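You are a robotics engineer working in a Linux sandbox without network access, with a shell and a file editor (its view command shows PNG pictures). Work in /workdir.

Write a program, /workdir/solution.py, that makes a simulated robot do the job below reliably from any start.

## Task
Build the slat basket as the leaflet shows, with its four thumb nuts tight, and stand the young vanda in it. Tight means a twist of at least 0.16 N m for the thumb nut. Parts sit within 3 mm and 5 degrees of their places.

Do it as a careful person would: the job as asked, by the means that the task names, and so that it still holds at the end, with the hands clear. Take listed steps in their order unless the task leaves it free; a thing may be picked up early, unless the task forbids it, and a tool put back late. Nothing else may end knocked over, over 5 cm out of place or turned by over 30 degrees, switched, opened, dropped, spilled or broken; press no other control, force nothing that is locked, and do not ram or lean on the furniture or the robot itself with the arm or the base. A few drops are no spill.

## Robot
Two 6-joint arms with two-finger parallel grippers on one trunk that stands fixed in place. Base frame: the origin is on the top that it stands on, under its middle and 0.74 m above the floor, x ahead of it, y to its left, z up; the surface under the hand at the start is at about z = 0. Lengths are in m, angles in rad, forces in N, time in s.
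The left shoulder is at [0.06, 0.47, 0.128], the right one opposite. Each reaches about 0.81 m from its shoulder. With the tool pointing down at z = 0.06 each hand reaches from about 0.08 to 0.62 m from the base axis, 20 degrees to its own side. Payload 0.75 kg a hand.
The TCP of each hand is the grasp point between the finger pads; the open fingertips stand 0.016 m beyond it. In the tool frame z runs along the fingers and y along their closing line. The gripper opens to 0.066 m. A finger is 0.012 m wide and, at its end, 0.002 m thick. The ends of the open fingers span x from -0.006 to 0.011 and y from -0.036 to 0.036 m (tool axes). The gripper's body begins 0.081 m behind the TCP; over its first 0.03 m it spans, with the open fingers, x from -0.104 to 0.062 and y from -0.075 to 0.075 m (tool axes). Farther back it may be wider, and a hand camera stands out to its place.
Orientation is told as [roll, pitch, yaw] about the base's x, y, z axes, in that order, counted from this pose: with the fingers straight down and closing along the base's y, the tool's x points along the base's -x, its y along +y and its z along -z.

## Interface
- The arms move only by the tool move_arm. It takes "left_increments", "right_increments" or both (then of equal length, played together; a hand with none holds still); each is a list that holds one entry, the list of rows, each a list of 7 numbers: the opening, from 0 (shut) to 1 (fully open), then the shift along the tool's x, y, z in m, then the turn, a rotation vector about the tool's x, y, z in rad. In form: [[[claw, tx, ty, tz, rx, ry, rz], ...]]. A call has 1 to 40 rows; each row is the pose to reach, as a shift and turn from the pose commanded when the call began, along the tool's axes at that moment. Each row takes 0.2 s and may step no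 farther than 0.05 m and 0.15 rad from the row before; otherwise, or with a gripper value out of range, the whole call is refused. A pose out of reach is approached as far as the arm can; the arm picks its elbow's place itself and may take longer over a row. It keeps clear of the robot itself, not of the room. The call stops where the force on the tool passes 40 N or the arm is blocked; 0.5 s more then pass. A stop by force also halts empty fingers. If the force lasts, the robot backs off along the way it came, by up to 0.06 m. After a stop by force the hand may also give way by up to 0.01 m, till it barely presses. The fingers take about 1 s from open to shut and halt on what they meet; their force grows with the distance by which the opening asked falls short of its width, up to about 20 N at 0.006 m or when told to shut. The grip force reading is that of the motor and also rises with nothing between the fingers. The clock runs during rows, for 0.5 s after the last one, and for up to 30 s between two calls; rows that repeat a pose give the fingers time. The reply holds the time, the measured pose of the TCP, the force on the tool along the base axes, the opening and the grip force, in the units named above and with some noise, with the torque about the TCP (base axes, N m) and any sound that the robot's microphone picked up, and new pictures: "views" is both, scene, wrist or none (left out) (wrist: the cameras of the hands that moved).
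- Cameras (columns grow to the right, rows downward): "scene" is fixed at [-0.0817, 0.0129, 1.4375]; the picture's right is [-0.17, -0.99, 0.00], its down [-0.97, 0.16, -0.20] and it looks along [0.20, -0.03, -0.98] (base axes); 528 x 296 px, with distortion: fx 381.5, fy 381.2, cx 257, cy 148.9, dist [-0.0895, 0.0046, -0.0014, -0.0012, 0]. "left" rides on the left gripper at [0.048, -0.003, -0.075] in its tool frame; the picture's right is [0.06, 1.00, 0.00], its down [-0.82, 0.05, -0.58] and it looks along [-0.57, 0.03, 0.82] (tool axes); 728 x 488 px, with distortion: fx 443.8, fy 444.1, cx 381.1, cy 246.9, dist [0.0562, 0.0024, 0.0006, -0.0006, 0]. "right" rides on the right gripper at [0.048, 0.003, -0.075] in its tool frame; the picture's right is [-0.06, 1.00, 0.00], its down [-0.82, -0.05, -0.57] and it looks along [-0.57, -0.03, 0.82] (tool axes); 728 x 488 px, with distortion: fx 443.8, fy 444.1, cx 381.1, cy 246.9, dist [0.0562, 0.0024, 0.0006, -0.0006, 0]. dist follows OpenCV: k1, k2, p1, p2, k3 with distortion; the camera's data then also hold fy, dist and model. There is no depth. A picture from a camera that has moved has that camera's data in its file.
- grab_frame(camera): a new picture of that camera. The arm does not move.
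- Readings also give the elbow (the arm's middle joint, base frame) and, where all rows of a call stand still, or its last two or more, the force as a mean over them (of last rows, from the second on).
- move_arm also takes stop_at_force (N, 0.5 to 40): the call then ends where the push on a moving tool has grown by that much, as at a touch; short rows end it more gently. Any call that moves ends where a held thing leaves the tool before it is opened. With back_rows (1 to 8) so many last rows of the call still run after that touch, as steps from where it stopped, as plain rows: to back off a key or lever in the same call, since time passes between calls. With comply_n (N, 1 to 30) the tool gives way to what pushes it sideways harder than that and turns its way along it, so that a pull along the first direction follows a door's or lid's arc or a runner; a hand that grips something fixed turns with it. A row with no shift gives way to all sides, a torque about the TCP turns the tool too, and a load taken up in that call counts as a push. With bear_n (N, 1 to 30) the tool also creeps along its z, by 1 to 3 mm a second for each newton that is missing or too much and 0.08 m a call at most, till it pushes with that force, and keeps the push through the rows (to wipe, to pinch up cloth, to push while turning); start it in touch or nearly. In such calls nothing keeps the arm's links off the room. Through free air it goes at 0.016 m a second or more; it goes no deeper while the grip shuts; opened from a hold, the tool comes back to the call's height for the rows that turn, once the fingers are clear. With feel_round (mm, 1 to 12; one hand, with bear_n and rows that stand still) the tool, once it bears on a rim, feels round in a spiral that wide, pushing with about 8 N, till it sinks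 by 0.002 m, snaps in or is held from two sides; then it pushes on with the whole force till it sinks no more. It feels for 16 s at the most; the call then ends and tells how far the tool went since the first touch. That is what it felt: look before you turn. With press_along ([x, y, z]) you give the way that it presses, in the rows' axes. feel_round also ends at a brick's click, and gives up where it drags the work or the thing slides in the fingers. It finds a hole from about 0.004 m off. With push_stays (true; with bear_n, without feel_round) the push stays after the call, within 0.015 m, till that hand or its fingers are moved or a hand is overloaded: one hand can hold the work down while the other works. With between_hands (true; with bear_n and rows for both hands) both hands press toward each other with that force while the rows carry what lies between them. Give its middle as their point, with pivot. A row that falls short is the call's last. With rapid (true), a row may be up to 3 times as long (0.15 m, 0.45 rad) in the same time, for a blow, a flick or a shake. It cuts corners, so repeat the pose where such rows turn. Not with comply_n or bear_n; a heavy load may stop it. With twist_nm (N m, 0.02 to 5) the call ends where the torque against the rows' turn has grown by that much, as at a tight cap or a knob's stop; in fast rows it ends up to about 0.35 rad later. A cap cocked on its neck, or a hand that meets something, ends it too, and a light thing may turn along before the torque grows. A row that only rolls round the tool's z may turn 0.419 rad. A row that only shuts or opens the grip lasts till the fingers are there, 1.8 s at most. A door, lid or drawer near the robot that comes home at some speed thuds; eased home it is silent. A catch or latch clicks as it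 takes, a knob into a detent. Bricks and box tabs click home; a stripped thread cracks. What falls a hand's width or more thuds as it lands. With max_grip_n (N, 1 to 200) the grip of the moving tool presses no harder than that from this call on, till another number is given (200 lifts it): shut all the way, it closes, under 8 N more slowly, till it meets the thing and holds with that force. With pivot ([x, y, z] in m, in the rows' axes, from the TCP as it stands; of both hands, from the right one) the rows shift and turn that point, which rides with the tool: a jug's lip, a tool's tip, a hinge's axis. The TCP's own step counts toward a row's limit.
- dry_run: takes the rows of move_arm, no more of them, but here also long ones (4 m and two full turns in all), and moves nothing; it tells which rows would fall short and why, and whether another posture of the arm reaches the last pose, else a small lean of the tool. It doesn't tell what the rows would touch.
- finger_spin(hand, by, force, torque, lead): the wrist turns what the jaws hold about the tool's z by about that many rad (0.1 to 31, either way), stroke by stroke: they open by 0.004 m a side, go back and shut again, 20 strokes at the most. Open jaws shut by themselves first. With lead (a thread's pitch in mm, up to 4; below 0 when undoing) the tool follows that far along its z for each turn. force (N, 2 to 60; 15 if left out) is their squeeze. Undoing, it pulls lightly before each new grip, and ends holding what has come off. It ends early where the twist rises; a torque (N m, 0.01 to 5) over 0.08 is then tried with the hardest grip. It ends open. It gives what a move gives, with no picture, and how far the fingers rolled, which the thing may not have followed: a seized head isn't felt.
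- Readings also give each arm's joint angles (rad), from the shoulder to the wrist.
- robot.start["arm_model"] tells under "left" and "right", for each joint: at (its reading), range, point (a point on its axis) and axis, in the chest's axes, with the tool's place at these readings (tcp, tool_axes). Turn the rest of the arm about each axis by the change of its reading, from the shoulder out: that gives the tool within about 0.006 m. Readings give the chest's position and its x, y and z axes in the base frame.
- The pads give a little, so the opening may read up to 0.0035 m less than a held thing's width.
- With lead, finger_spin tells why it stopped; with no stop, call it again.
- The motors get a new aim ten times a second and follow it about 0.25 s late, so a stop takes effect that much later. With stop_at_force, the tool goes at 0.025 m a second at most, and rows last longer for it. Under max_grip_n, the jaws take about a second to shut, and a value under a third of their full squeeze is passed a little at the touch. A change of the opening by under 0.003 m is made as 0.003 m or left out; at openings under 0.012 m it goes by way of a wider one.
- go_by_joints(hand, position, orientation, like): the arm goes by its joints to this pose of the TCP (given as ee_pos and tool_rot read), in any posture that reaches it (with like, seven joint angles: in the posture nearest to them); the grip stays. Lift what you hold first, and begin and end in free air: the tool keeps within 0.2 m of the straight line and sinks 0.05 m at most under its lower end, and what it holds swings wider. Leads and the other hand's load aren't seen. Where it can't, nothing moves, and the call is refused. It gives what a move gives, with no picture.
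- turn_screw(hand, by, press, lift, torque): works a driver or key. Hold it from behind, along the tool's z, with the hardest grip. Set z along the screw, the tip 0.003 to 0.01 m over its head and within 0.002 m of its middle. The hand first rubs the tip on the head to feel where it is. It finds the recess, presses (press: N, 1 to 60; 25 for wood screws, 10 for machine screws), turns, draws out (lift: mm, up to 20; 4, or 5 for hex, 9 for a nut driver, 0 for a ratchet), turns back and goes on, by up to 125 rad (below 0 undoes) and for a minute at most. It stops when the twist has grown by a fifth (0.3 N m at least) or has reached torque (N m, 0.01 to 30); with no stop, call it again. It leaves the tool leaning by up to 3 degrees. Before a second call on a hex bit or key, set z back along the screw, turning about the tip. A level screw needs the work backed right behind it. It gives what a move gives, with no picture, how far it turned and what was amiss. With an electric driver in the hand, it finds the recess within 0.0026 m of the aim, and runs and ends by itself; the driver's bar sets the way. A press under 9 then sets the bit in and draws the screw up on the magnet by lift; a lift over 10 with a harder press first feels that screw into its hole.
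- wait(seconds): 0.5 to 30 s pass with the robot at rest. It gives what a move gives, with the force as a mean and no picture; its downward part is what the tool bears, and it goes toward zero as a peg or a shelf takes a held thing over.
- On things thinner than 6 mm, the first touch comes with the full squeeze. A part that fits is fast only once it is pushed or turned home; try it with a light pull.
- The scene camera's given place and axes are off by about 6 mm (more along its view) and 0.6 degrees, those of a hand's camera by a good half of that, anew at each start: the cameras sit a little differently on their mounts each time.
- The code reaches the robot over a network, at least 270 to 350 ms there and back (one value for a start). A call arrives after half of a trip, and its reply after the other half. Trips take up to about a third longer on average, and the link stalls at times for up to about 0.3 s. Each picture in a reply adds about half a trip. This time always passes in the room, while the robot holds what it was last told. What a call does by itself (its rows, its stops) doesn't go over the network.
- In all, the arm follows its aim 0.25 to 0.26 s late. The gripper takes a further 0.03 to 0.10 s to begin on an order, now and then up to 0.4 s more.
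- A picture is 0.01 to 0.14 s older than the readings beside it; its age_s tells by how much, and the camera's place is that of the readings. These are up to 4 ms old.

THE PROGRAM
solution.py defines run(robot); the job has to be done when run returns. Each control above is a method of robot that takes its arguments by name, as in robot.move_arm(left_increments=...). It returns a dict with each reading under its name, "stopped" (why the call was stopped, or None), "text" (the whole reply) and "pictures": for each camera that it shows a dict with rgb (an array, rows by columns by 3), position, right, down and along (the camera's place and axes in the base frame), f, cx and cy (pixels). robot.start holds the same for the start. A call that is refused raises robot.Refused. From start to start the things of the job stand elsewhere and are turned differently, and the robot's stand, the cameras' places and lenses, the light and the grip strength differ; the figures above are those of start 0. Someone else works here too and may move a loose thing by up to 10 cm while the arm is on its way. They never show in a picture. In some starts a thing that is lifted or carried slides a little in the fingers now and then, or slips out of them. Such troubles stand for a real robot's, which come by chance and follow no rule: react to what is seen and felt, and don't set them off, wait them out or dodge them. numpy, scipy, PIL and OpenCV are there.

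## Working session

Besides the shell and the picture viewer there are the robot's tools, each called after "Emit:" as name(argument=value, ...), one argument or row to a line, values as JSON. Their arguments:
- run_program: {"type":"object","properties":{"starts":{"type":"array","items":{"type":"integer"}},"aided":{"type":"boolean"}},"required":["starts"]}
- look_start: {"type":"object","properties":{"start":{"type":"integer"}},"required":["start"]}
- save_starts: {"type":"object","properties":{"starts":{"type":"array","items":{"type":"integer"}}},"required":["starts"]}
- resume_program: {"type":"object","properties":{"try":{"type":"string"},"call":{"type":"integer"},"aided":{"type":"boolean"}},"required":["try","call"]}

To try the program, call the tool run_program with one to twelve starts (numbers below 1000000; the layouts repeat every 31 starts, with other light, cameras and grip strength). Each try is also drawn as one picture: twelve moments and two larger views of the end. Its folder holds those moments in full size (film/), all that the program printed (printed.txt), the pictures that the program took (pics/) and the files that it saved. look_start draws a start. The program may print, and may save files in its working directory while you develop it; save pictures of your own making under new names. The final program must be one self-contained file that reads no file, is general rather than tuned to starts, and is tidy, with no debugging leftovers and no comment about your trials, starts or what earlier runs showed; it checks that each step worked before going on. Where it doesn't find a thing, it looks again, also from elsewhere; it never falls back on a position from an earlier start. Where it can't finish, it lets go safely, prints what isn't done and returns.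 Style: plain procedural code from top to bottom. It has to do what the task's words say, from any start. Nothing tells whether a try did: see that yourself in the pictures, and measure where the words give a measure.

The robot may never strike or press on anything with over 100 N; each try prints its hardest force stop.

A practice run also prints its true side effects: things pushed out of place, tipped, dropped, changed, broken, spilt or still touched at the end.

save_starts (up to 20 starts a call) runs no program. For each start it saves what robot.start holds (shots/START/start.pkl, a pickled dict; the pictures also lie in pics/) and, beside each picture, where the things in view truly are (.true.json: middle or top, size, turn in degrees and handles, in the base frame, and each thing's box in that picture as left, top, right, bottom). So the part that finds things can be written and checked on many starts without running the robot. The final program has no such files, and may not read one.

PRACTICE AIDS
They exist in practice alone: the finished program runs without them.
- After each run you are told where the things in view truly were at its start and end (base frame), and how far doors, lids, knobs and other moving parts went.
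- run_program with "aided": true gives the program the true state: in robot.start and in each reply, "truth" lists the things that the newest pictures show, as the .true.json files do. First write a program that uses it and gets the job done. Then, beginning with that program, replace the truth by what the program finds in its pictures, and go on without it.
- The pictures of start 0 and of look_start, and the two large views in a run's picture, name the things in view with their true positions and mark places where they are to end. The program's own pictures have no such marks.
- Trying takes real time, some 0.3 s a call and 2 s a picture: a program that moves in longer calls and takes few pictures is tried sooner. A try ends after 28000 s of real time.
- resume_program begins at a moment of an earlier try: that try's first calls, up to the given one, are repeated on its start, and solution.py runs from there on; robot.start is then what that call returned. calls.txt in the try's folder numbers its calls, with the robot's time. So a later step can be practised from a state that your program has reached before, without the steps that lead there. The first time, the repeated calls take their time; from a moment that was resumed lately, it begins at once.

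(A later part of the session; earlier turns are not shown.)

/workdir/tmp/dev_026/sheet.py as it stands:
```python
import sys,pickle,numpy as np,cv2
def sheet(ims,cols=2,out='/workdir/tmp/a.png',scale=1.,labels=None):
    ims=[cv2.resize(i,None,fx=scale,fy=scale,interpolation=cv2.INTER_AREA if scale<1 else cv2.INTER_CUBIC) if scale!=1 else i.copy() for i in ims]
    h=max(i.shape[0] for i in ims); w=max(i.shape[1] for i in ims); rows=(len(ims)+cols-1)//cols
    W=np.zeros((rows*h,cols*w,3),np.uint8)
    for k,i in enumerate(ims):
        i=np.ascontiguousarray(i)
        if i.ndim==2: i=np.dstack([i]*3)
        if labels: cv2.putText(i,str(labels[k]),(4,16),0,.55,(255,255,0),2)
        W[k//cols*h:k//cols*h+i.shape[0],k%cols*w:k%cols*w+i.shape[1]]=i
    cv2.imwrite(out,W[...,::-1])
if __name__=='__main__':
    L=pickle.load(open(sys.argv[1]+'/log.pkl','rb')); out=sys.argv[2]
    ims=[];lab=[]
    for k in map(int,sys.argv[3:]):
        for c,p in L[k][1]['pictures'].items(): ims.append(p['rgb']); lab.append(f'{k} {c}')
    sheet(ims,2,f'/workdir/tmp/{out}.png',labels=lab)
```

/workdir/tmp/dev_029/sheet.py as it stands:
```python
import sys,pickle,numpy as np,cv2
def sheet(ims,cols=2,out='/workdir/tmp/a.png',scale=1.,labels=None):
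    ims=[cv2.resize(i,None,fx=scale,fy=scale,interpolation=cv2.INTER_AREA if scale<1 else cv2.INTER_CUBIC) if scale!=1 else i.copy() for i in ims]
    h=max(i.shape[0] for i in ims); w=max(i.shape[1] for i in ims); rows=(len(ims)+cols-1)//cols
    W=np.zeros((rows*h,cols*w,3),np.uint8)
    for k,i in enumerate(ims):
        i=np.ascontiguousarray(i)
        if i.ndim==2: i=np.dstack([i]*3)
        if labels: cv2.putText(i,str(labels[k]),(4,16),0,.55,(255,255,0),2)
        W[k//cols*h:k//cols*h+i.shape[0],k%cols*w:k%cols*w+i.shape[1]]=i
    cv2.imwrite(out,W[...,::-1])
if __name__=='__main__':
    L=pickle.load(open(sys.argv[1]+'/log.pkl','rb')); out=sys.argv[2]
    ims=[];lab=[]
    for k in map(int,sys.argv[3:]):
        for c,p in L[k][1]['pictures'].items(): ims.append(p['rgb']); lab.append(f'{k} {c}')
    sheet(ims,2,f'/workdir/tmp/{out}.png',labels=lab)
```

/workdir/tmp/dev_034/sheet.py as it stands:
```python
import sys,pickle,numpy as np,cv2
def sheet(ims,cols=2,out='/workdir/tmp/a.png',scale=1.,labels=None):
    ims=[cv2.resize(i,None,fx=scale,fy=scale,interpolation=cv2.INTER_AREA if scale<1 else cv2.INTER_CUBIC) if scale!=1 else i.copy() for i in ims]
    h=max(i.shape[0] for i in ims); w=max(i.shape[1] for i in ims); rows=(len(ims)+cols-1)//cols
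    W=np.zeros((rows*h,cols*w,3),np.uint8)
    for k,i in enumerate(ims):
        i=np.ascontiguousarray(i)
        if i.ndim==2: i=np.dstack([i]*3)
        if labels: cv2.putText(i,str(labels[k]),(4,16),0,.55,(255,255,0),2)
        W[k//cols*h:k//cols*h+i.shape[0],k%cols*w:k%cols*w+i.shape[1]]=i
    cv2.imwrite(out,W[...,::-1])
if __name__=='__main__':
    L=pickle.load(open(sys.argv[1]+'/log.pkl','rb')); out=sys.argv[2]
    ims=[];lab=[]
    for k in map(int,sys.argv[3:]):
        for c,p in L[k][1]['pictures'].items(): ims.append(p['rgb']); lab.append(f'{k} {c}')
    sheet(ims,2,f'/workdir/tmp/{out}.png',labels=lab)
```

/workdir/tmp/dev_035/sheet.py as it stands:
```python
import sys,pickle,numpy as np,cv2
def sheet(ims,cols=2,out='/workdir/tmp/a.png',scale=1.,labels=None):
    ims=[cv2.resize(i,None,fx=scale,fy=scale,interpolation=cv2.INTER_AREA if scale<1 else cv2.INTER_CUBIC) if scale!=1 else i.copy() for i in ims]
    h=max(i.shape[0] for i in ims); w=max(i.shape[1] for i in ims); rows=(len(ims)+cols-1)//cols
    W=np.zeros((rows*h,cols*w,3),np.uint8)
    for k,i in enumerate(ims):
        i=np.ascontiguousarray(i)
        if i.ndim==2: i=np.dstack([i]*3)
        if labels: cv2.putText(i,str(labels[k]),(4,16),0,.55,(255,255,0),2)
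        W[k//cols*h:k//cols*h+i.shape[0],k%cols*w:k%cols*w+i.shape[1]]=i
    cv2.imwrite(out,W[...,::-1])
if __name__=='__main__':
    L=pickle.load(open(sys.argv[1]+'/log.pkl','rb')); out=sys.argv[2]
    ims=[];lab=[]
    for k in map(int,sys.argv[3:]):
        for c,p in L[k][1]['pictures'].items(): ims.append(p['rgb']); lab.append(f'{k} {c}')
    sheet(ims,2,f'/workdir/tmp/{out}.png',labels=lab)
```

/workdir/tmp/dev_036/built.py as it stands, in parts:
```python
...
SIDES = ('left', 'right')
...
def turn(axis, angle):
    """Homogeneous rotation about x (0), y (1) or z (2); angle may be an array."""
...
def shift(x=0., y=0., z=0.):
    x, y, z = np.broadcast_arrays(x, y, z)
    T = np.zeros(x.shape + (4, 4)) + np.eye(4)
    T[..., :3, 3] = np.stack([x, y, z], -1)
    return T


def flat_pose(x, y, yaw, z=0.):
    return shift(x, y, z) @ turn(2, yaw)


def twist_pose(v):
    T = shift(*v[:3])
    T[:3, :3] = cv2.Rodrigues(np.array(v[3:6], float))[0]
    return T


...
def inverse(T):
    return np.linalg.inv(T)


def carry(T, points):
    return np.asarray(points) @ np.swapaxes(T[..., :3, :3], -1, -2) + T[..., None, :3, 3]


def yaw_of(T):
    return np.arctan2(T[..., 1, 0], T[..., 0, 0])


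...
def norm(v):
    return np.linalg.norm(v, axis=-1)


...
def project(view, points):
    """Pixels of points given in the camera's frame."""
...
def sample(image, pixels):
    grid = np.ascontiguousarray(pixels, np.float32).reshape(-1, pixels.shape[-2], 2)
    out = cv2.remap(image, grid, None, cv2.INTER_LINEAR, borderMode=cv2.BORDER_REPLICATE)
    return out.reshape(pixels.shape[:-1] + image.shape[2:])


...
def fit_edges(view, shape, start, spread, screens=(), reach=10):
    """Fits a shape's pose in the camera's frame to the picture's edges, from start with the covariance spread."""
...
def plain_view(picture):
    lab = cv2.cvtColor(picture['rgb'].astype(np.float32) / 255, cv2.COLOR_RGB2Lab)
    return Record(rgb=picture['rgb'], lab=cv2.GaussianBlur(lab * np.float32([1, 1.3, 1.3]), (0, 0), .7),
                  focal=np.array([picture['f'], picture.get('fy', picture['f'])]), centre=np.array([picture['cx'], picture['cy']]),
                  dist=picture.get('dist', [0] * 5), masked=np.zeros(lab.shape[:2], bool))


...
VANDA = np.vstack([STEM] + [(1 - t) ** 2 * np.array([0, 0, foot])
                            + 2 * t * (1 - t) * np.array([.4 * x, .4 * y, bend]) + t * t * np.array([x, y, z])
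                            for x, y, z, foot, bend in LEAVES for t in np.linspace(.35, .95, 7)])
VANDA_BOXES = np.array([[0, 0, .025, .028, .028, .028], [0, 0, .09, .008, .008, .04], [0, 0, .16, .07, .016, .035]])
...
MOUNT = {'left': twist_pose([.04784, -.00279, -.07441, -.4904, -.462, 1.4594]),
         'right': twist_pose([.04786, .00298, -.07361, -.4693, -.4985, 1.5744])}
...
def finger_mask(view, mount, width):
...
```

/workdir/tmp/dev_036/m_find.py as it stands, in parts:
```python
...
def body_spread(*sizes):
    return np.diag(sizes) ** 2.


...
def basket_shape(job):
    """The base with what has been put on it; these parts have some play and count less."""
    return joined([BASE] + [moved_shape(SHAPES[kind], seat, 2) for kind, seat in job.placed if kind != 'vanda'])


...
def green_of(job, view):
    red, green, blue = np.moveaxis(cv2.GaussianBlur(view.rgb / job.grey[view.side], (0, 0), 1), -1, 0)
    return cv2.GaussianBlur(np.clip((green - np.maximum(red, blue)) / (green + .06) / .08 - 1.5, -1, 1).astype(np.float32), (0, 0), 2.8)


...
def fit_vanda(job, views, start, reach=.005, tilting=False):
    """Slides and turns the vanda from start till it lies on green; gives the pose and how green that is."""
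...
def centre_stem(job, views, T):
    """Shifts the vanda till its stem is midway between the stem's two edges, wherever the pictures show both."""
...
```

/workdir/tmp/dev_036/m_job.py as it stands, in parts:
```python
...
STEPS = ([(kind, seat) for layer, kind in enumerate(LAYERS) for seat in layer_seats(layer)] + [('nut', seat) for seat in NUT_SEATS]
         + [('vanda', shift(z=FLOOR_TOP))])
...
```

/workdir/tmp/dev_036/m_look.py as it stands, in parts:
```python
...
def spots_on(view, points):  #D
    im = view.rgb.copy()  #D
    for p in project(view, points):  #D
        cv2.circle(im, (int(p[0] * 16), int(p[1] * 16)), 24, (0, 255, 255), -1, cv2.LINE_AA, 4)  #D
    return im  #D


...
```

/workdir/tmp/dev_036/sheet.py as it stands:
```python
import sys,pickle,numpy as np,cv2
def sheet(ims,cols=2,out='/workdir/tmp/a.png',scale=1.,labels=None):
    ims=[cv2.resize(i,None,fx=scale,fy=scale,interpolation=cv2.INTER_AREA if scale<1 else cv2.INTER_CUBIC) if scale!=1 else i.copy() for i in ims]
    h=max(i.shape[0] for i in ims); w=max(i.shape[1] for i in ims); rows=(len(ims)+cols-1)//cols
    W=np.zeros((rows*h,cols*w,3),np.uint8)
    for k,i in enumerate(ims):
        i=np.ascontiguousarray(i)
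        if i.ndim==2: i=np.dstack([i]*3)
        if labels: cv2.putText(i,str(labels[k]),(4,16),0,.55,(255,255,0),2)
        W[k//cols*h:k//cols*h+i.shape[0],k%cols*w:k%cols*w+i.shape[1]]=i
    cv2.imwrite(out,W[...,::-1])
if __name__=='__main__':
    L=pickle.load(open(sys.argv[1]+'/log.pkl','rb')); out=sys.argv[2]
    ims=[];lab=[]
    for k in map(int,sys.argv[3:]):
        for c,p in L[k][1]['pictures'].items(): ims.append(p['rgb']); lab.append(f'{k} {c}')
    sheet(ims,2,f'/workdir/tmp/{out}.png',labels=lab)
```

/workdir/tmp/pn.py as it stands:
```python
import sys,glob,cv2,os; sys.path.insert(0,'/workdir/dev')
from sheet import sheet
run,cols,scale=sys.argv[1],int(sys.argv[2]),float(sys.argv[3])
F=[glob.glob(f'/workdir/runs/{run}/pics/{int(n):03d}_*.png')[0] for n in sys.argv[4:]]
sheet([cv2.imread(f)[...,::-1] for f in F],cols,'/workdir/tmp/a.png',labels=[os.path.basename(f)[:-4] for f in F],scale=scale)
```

View /workdir/tmp/a.png

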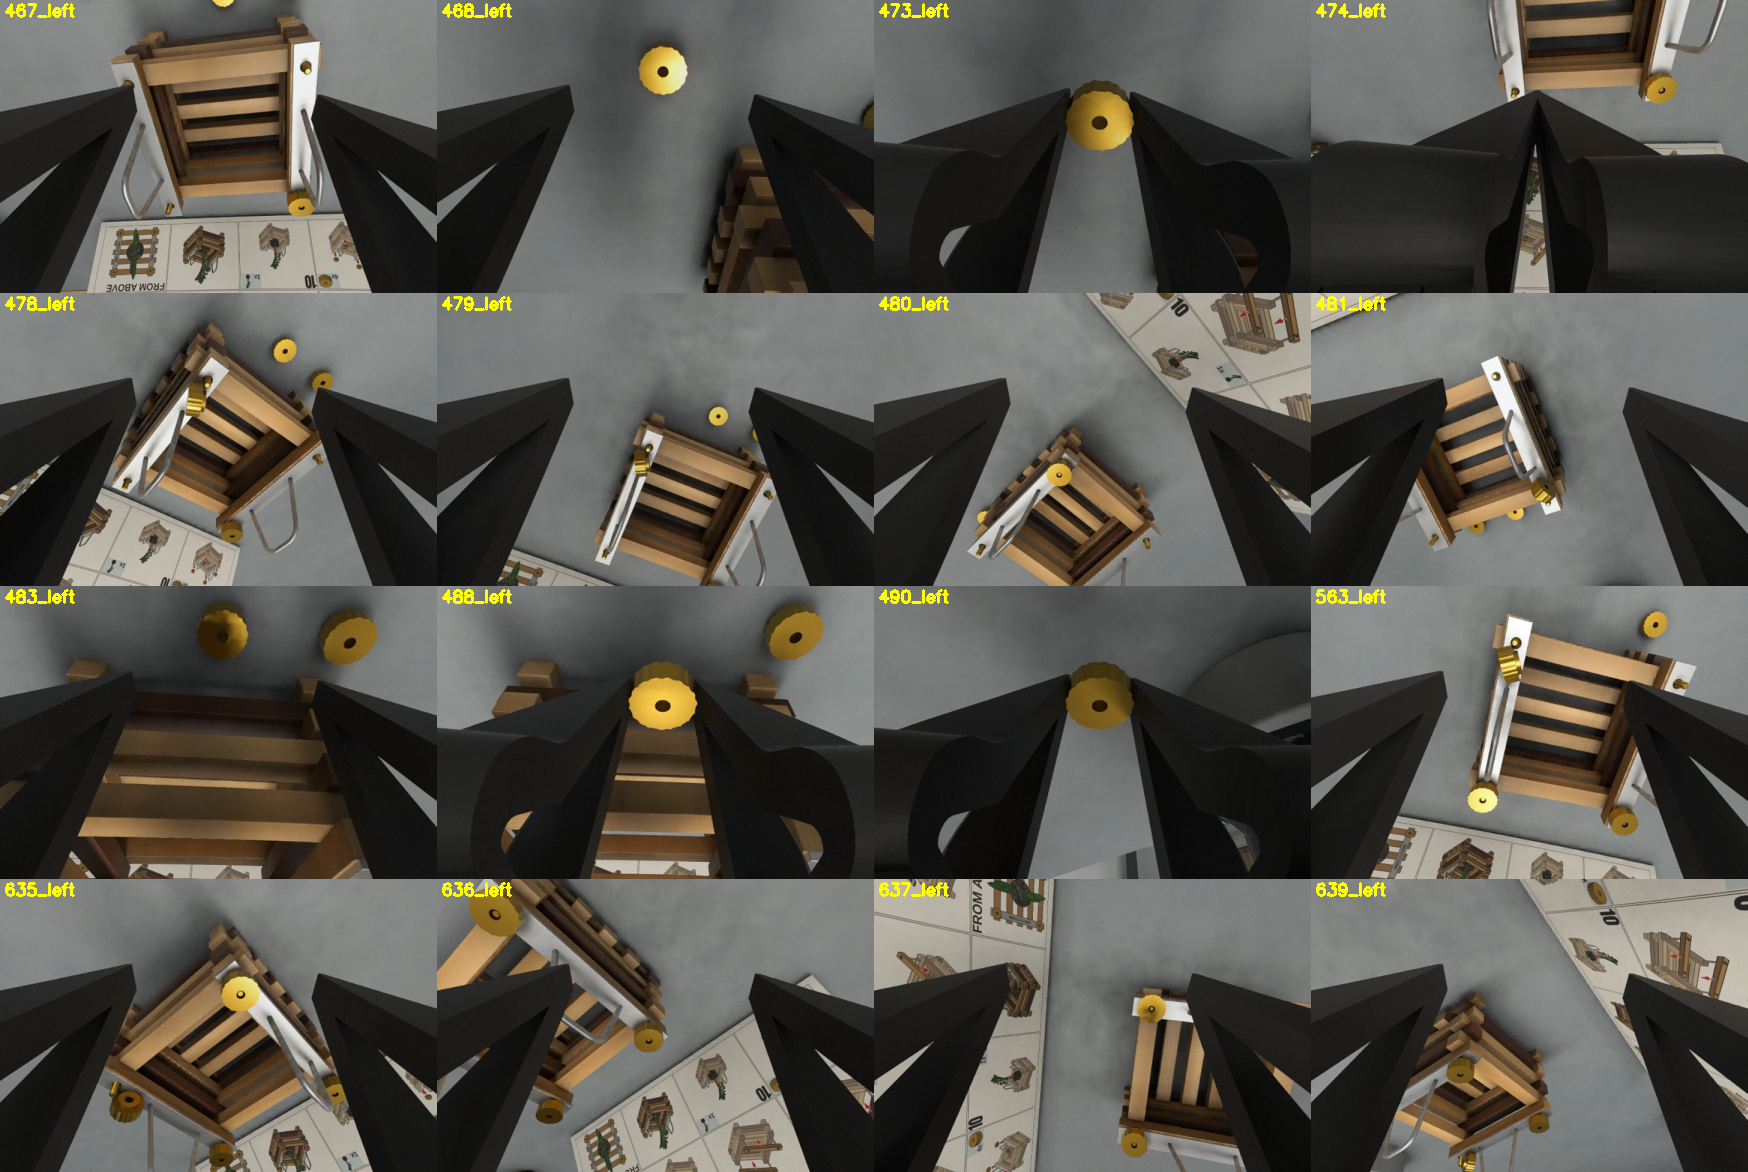

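```bash
cd /workdir; ls runs/036_start157/pics/*.png | tail -28 | xargs -n1 basename | tr '\n' ' '; python3 tmp/pn.py 036_start157 4 .62 876 886 887 888 890 901 902 903 905 917 918 919 921 932 933 934; tail -70 runs/036_start157/calls.txt | awk '{printf "%s:%s%s ", $1,$2,($4=="move_arm"?"":"J")}'; grep -h "VANDA\|stem\|gauge vanda" runs/034_start5[89]/dbg.txt | cut -c1-170
```

```text
846_right.png 848_right.png 851_right.png 855_right.png 867_right.png 868_right.png 869_right.png 870_right.png 871_right.png 876_right.png 886_right.png 887_right.png 888_right.png 890_right.png 895_right.png 901_right.png 902_right.png 903_right.png 905_right.png 910_right.png 917_right.png 918_right.png 919_right.png 921_right.png 926_right.png 932_right.png 933_right.png 934_right.png 798:2039.2 799:2041.0 800:2045.7 801:2047.8 802:2053.4 803:2057.8 804:2062.5 805:2066.5 806:2069.1 807:2071.0 808:2072.6 809:2074.3 810:2076.6 811:2083.8 812:2090.5 813:2092.7 814:2094.3 815:2096.2 816:2098.3 817:2100.4 818:2102.6 819:2107.2 820:2112.5 821:2119.1 822:2125.6 823:2131.6 824:2134.2 825:2136.1 826:2137.7 827:2139.6 828:2141.9 829:2143.7 830:2145.6 831:2147.3 832:2148.9 833:2151.3 834:2155.3 835:2160.3 836:2164.6 837:2170.0 838:2174.9 839:2177.6 840:2179.6 841:2181.3 842:2182.9 843:2185.2 844:2187.1 845:2188.9 846:2190.8 847:2192.8 848:2195.0 849:2199.1 850:2204.5 851:2209.0 852:2214.2 853:2219.3 854:2222.1 855:2223.9 856:2225.6 857:2227.2 858:2229.5 859:2231.3 860:2233.4 861:2235.1 862:2237.2 863:2239.4 864:2243.5 865:2249.2 866:2253.8 867:2258.4 30 136s stem [ 54. 157.] [0.1 0.5]
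30 136s gauge vanda 3 2.28 [ 467.6 -386.9    0. ] 5.00 [  0.   0. 100.]
602 1530s stem [ 24. 169.] [-0.2  0.7]
602 1530s gauge vanda 3 1.91 [ 467.5 -386.8    0. ] 5.05 [  0.   0. 100.]
618 1581s stem [ 152. -129.   42.] [ 0.2 -0.9  0.8]
618 1581s gauge vanda 3 2.04 [200.5 -20.2   0. ] 84.27 [  0.   0. 100.]
635 1630s stem [-46.] [0.]
635 1630s gauge vanda 3 2.19 [351.8  25.9  28. ] 175.44 [  0.   0. 100.]
635 1630s VANDA [1.7 1.7] -0.19
650 1672s stem [ 69. -37.] [ 0.5 -0.9]
650 1672s gauge vanda 3 1.91 [351.3  25.2  28. ] 175.53 [  0.   0. 100.]
650 1672s VANDA [-1.3 -1.1] -0.09
34 142s stem [-29.  65.] [-2.6 -0.5]
34 142s gauge vanda 3 2.35 [ 312.8 -529.9    0. ] -88.66 [  0.   0. 100.]
622 1646s stem [68.] [-2.]
622 1646s gauge vanda 3 2.28 [ 314.5 -537.2    0. ] -89.67 [  0.   0. 100.]
638 1698s stem [58.] [0.2]
638 1698s gauge vanda 3 2.29 [ 285.2 -117.1   28. ] -5.83 [  0.   0. 100.]
638 1698s VANDA [-8.3 -0.3] -0.31
653 1743s stem [55.] [-0.8]
653 1743s gauge vanda 3 2.18 [ 294.4 -119.6   28. ] -5.97 [  0.   0. 100.]
653 1743s VANDA [ 1.1 -1.9] -0.48
668 1788s stem [54.] [-1.2]
668 1788s gauge vanda 3 2.00 [ 294.  -116.4   28. ] -5.48 [  0.   0. 100.]
668 1788s VANDA [0.2 1.3] 0.02
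```

View /workdir/tmp/a.png

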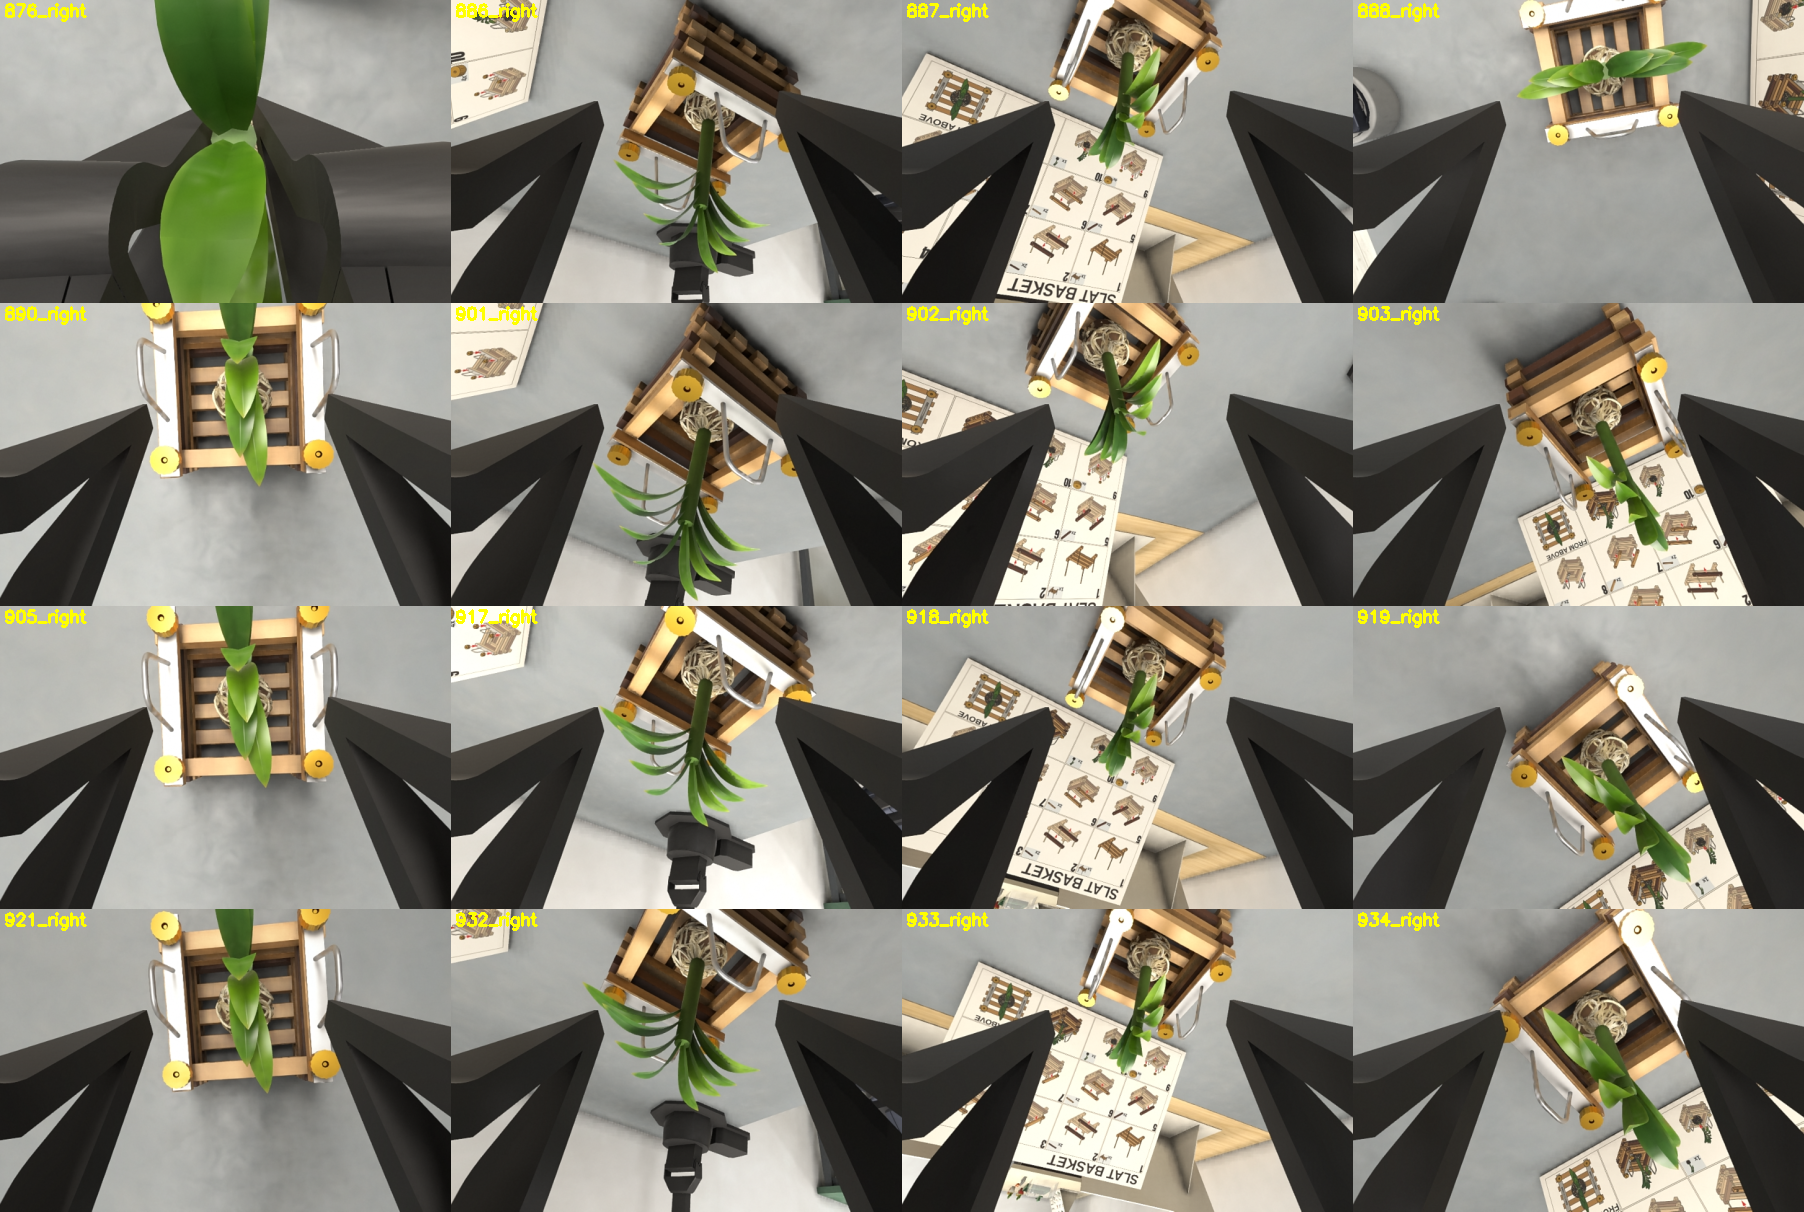

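```bash
cd /workdir; cat > tmp/x1.py <<'E'
import sys,json,glob,os,pickle; sys.path.insert(0,'/workdir/dev')
from m_job import *
import m_find,m_look,m_est
from sheet import sheet
FULL=Record(placed=STEPS[:18]); SHAPE=basket_shape(FULL)
def load(run,n,base,vanda=True):
    f=glob.glob(f'/workdir/runs/{run}/pics/{n:03d}_*.png')[0]; d=json.load(open(f[:-3]+'json')); d['rgb']=cv2.imread(f)[...,::-1].copy()
    v=plain_view(d); v.side=os.path.basename(f)[4:-4]; v.n=n
    v.masked=finger_mask(v,MOUNT[v.side],.066)
    C=np.eye(4); C[:3,:3]=np.transpose([d['right'],d['down'],d['along']]); C[:3,3]=d['position']
    best=None
    for k in range(3):
        rs=np.random.default_rng(k)
        for _ in range(40):
            T=twist_pose(np.r_[rs.normal(0,.004,3),rs.normal(0,.035,3)])@(inverse(C)@base) if not hasattr(load,'fix') or _>3 else load.fix@inverse(C)@base
            fit=fit_edges(v,SHAPE,T,body_spread(.01,.01,.01,.04,.04,.04),[(VANDA_BOXES,T@shift(z=.028))],20)
            fit=fit and fit_edges(v,SHAPE,fit.T,body_spread(.004,.004,.004,.02,.02,.02),[(VANDA_BOXES,fit.T@shift(z=.028))],8)
            if fit and fit.count>100 and (not best or fit.support>best.support): best=fit
            if best and best.support>.8: break
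        if best and best.support>.72: break
    v.camera=inverse(best.T); v.support=best.support
    if best.support>.72: load.fix=best.T@inverse(inverse(C)@base)
    return v
m_find.camera_of=lambda job,v:v.camera
m_find.log=lambda *a: print('   ',*[np.round(x,1) if isinstance(x,np.ndarray) else x for x in a])
def jobfor(V):
    g={s:np.median(np.vstack([v.rgb[~v.masked][::50] for v in V]),0) for s in SIDES}
    return Record(grey=g,dice=np.random.default_rng(0))
if __name__=='__main__':
    run='036_start157'; base=flat_pose(.3465,-.0012,np.radians(1.5)); ims=[];lab=[]; allv=[]
    g=cv2.imread(glob.glob(f'/workdir/runs/{run}/pics/888_*.png')[0])[...,::-1][300:400,300:420].reshape(-1,3); 
    job=Record(grey={s:np.median(g,0) for s in SIDES},dice=np.random.default_rng(0)); print(job.grey)
    for S in ((886,887,888),(901,902,903),(917,918,919),(932,933,934)):
        V=[load(run,n,base) for n in S]; print(S,[round(v.support,2) for v in V]); allv.append(V)
        for yaw in (0,np.pi):
            T,gr=fit_vanda(job,V,shift(z=.028)@turn(2,yaw),.012); print('  fit',(T[:2,3]*1000).round(1),np.degrees(yaw_of(T)).round(1),round(gr,2))
        T=centre_stem(job,V,T); print('  stem',(T[:2,3]*1000).round(1))
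    for v in V: ims.append(spots_on(v,carry(inverse(v.camera)@T,VANDA))[0:380,170:600])
    for v in V: ims.append(spots_on(v,carry(inverse(v.camera)@flat_pose(.0039,-.004,np.radians(-1.5),.028),VANDA))[0:380,170:600])
    sheet(ims,3,scale=1.4)
    pickle.dump((job,allv),open('/workdir/tmp/v157.pkl','wb'))
E
time python3 tmp/x1.py
```

```text
{'left': array([163., 164., 160.]), 'right': array([163., 164., 160.])}
(886, 887, 888) [np.float64(0.81), np.float64(0.82), np.float64(0.74)]
  fit [-2.3 -1. ] -0.0 1.74
  fit [-2.3 -0.8] 0.0 1.74
    stem [] []
  stem [-2.3 -0.8]
(901, 902, 903) [np.float64(0.8), np.float64(0.85), np.float64(0.72)]
  fit [ 3.2 -0.5] 2.0 1.58
  fit [ 3.2 -0.4] 2.0 1.58
    stem [85.] [-1.9]
  stem [ 3.  -2.2]
(917, 918, 919) [np.float64(0.81), np.float64(0.86), np.float64(0.76)]
  fit [0.3 2.9] 2.0 2.08
  fit [0.1 2.8] 2.1 2.08
    stem [] []
  stem [0.1 2.8]
(932, 933, 934) [np.float64(0.82), np.float64(0.82), np.float64(0.73)]
  fit [ 2.6 -1.2] 0.2 2.01
  fit [ 2.7 -1.1] 0.4 2.01
    stem [] []
  stem [ 2.7 -1.1]
real	0m35.767s
user	0m35.323s
sys	0m0.210s
```

View /workdir/tmp/a.png

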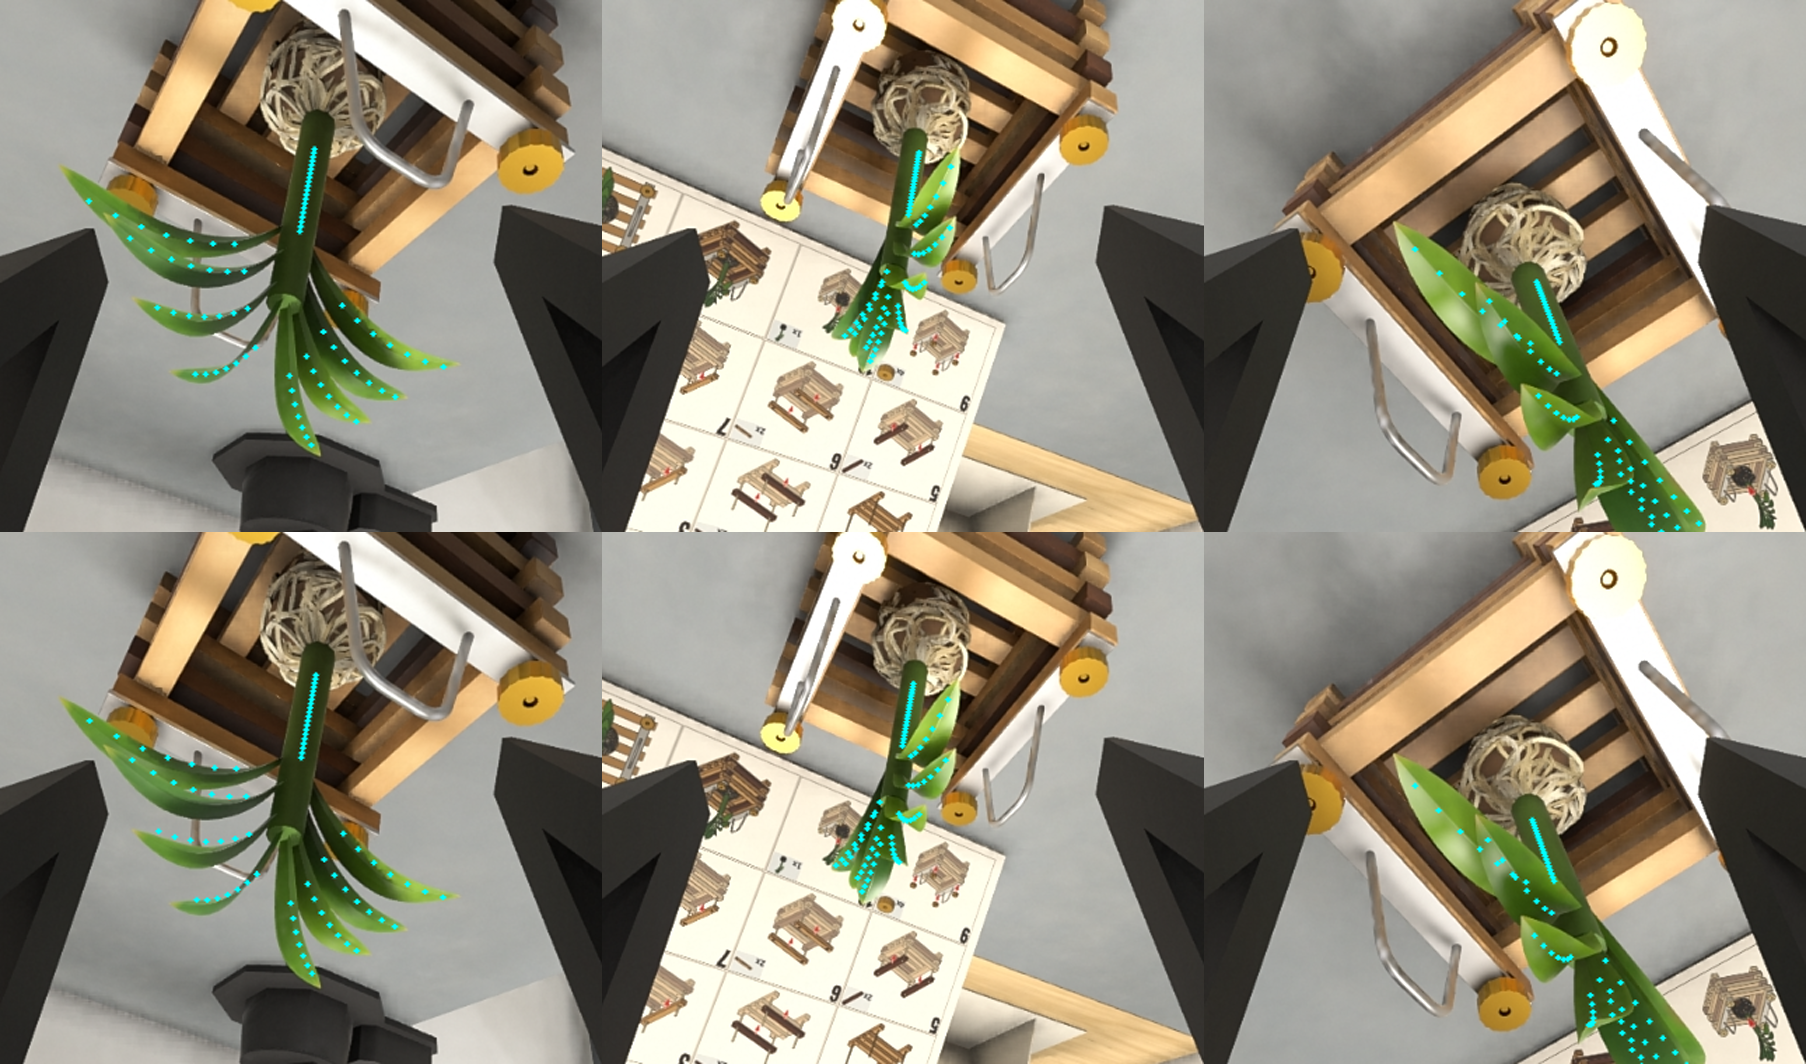

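```bash
cd /workdir; cat > tmp/x2.py <<'E'
import sys; sys.path.insert(0,'/workdir/tmp')
from x1 import *
from multiprocessing import Pool
B={155:(.3481,.0183,-2,(.4,.7),-3),156:(.3393,.0166,-5,(-.8,-.1),174),157:(.3465,-.0011,1.5,(4,-3.9),0),158:(.3372,.1044,-1.5,(.3,-.6),178),163:(.3347,.0276,-4,(.8,-.3),-4),164:(.3363,-.095,-2,(.2,-.2),177),
165:(.347,.013,-3,(1.5,.2),-2),166:(.3512,-.001,-1,(1.3,.2),-2),167:(.3033,.0888,1,(1.2,-.8),180),168:(.3503,.1742,0,(.2,-1.2),0),176:(.3417,.019,-2,(-.2,-.2),177)}
def one(s):
    if hasattr(load,'fix'): del load.fix
    run=f'036_start{s}'; x,y,a,e,yaw=B[s]; base=flat_pose(x,y,np.radians(a))
    N=sorted(int(os.path.basename(f)[:3]) for f in glob.glob(f'/workdir/runs/{run}/pics/*.png'))
    V=[load(run,n,base) for n in N[-3:]]
    ims=[cv2.imread(glob.glob(f'/workdir/runs/{run}/pics/{n:03d}_*.png')[0])[...,::-1] for n in N[4:22] if glob.glob(f'/workdir/runs/{run}/pics/{n:03d}_{V[0].side}.png')][:4]
    g=np.median(np.vstack([i[:170].reshape(-1,3)[::20] for i in ims]),0)
    return s,Record(grey={k:g for k in SIDES},dice=np.random.default_rng(0)),V,turn(2,np.radians(-a))@flat_pose(e[0]/1000,e[1]/1000,np.radians(yaw),.028)
if __name__=='__main__':
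    with Pool(2) as p: R=p.map(one,list(B))
    pickle.dump(R,open('/workdir/tmp/vset.pkl','wb'))
    ims=[];lab=[]
    for s,job,V,T in R:
        print(s,job.grey['left'],[round(float(v.support),2) for v in V])
        for v in V:
            ax=carry(T,np.linspace([0,0,.03],[0,0,.15],120)); aside=np.cross([0,0,1],ax[0]-v.camera[:3,3]); off=np.linspace(-.02,.02,80)
            px=project(v,carry(inverse(v.camera),ax[::-1,None]+off[:,None]*aside/norm(aside)))
            ims.append(np.hstack([cv2.resize(sample(v.rgb,px),(80,240)),np.dstack([np.uint8(127+127*cv2.resize(sample(green_of(job,v),px),(80,240)))]*3)])); lab.append(s)
    sheet(ims,9,labels=lab,scale=1.2)
E
time python3 tmp/x2.py
```

```text
155 [150. 158. 157.] [0.8, 0.77, 0.72]
156 [155. 160. 162.] [0.79, 0.74, 0.77]
157 [167. 165. 157.] [0.82, 0.82, 0.73]
158 [147. 151. 143.] [0.81, 0.8, 0.76]
163 [168. 169. 156.] [0.7, 0.67, 0.7]
164 [175. 170. 164.] [0.78, 0.77, 0.71]
165 [135. 142. 148.] [0.83, 0.77, 0.89]
166 [126. 126. 124.] [0.75, 0.75, 0.7]
167 [147. 151. 150.] [0.76, 0.47, 0.76]
168 [172. 167. 160.] [0.73, 0.74, 0.82]
176 [130. 135. 137.] [0.85, 0.77, 0.72]
real	1m5.848s
user	2m4.053s
sys	0m0.647s
```

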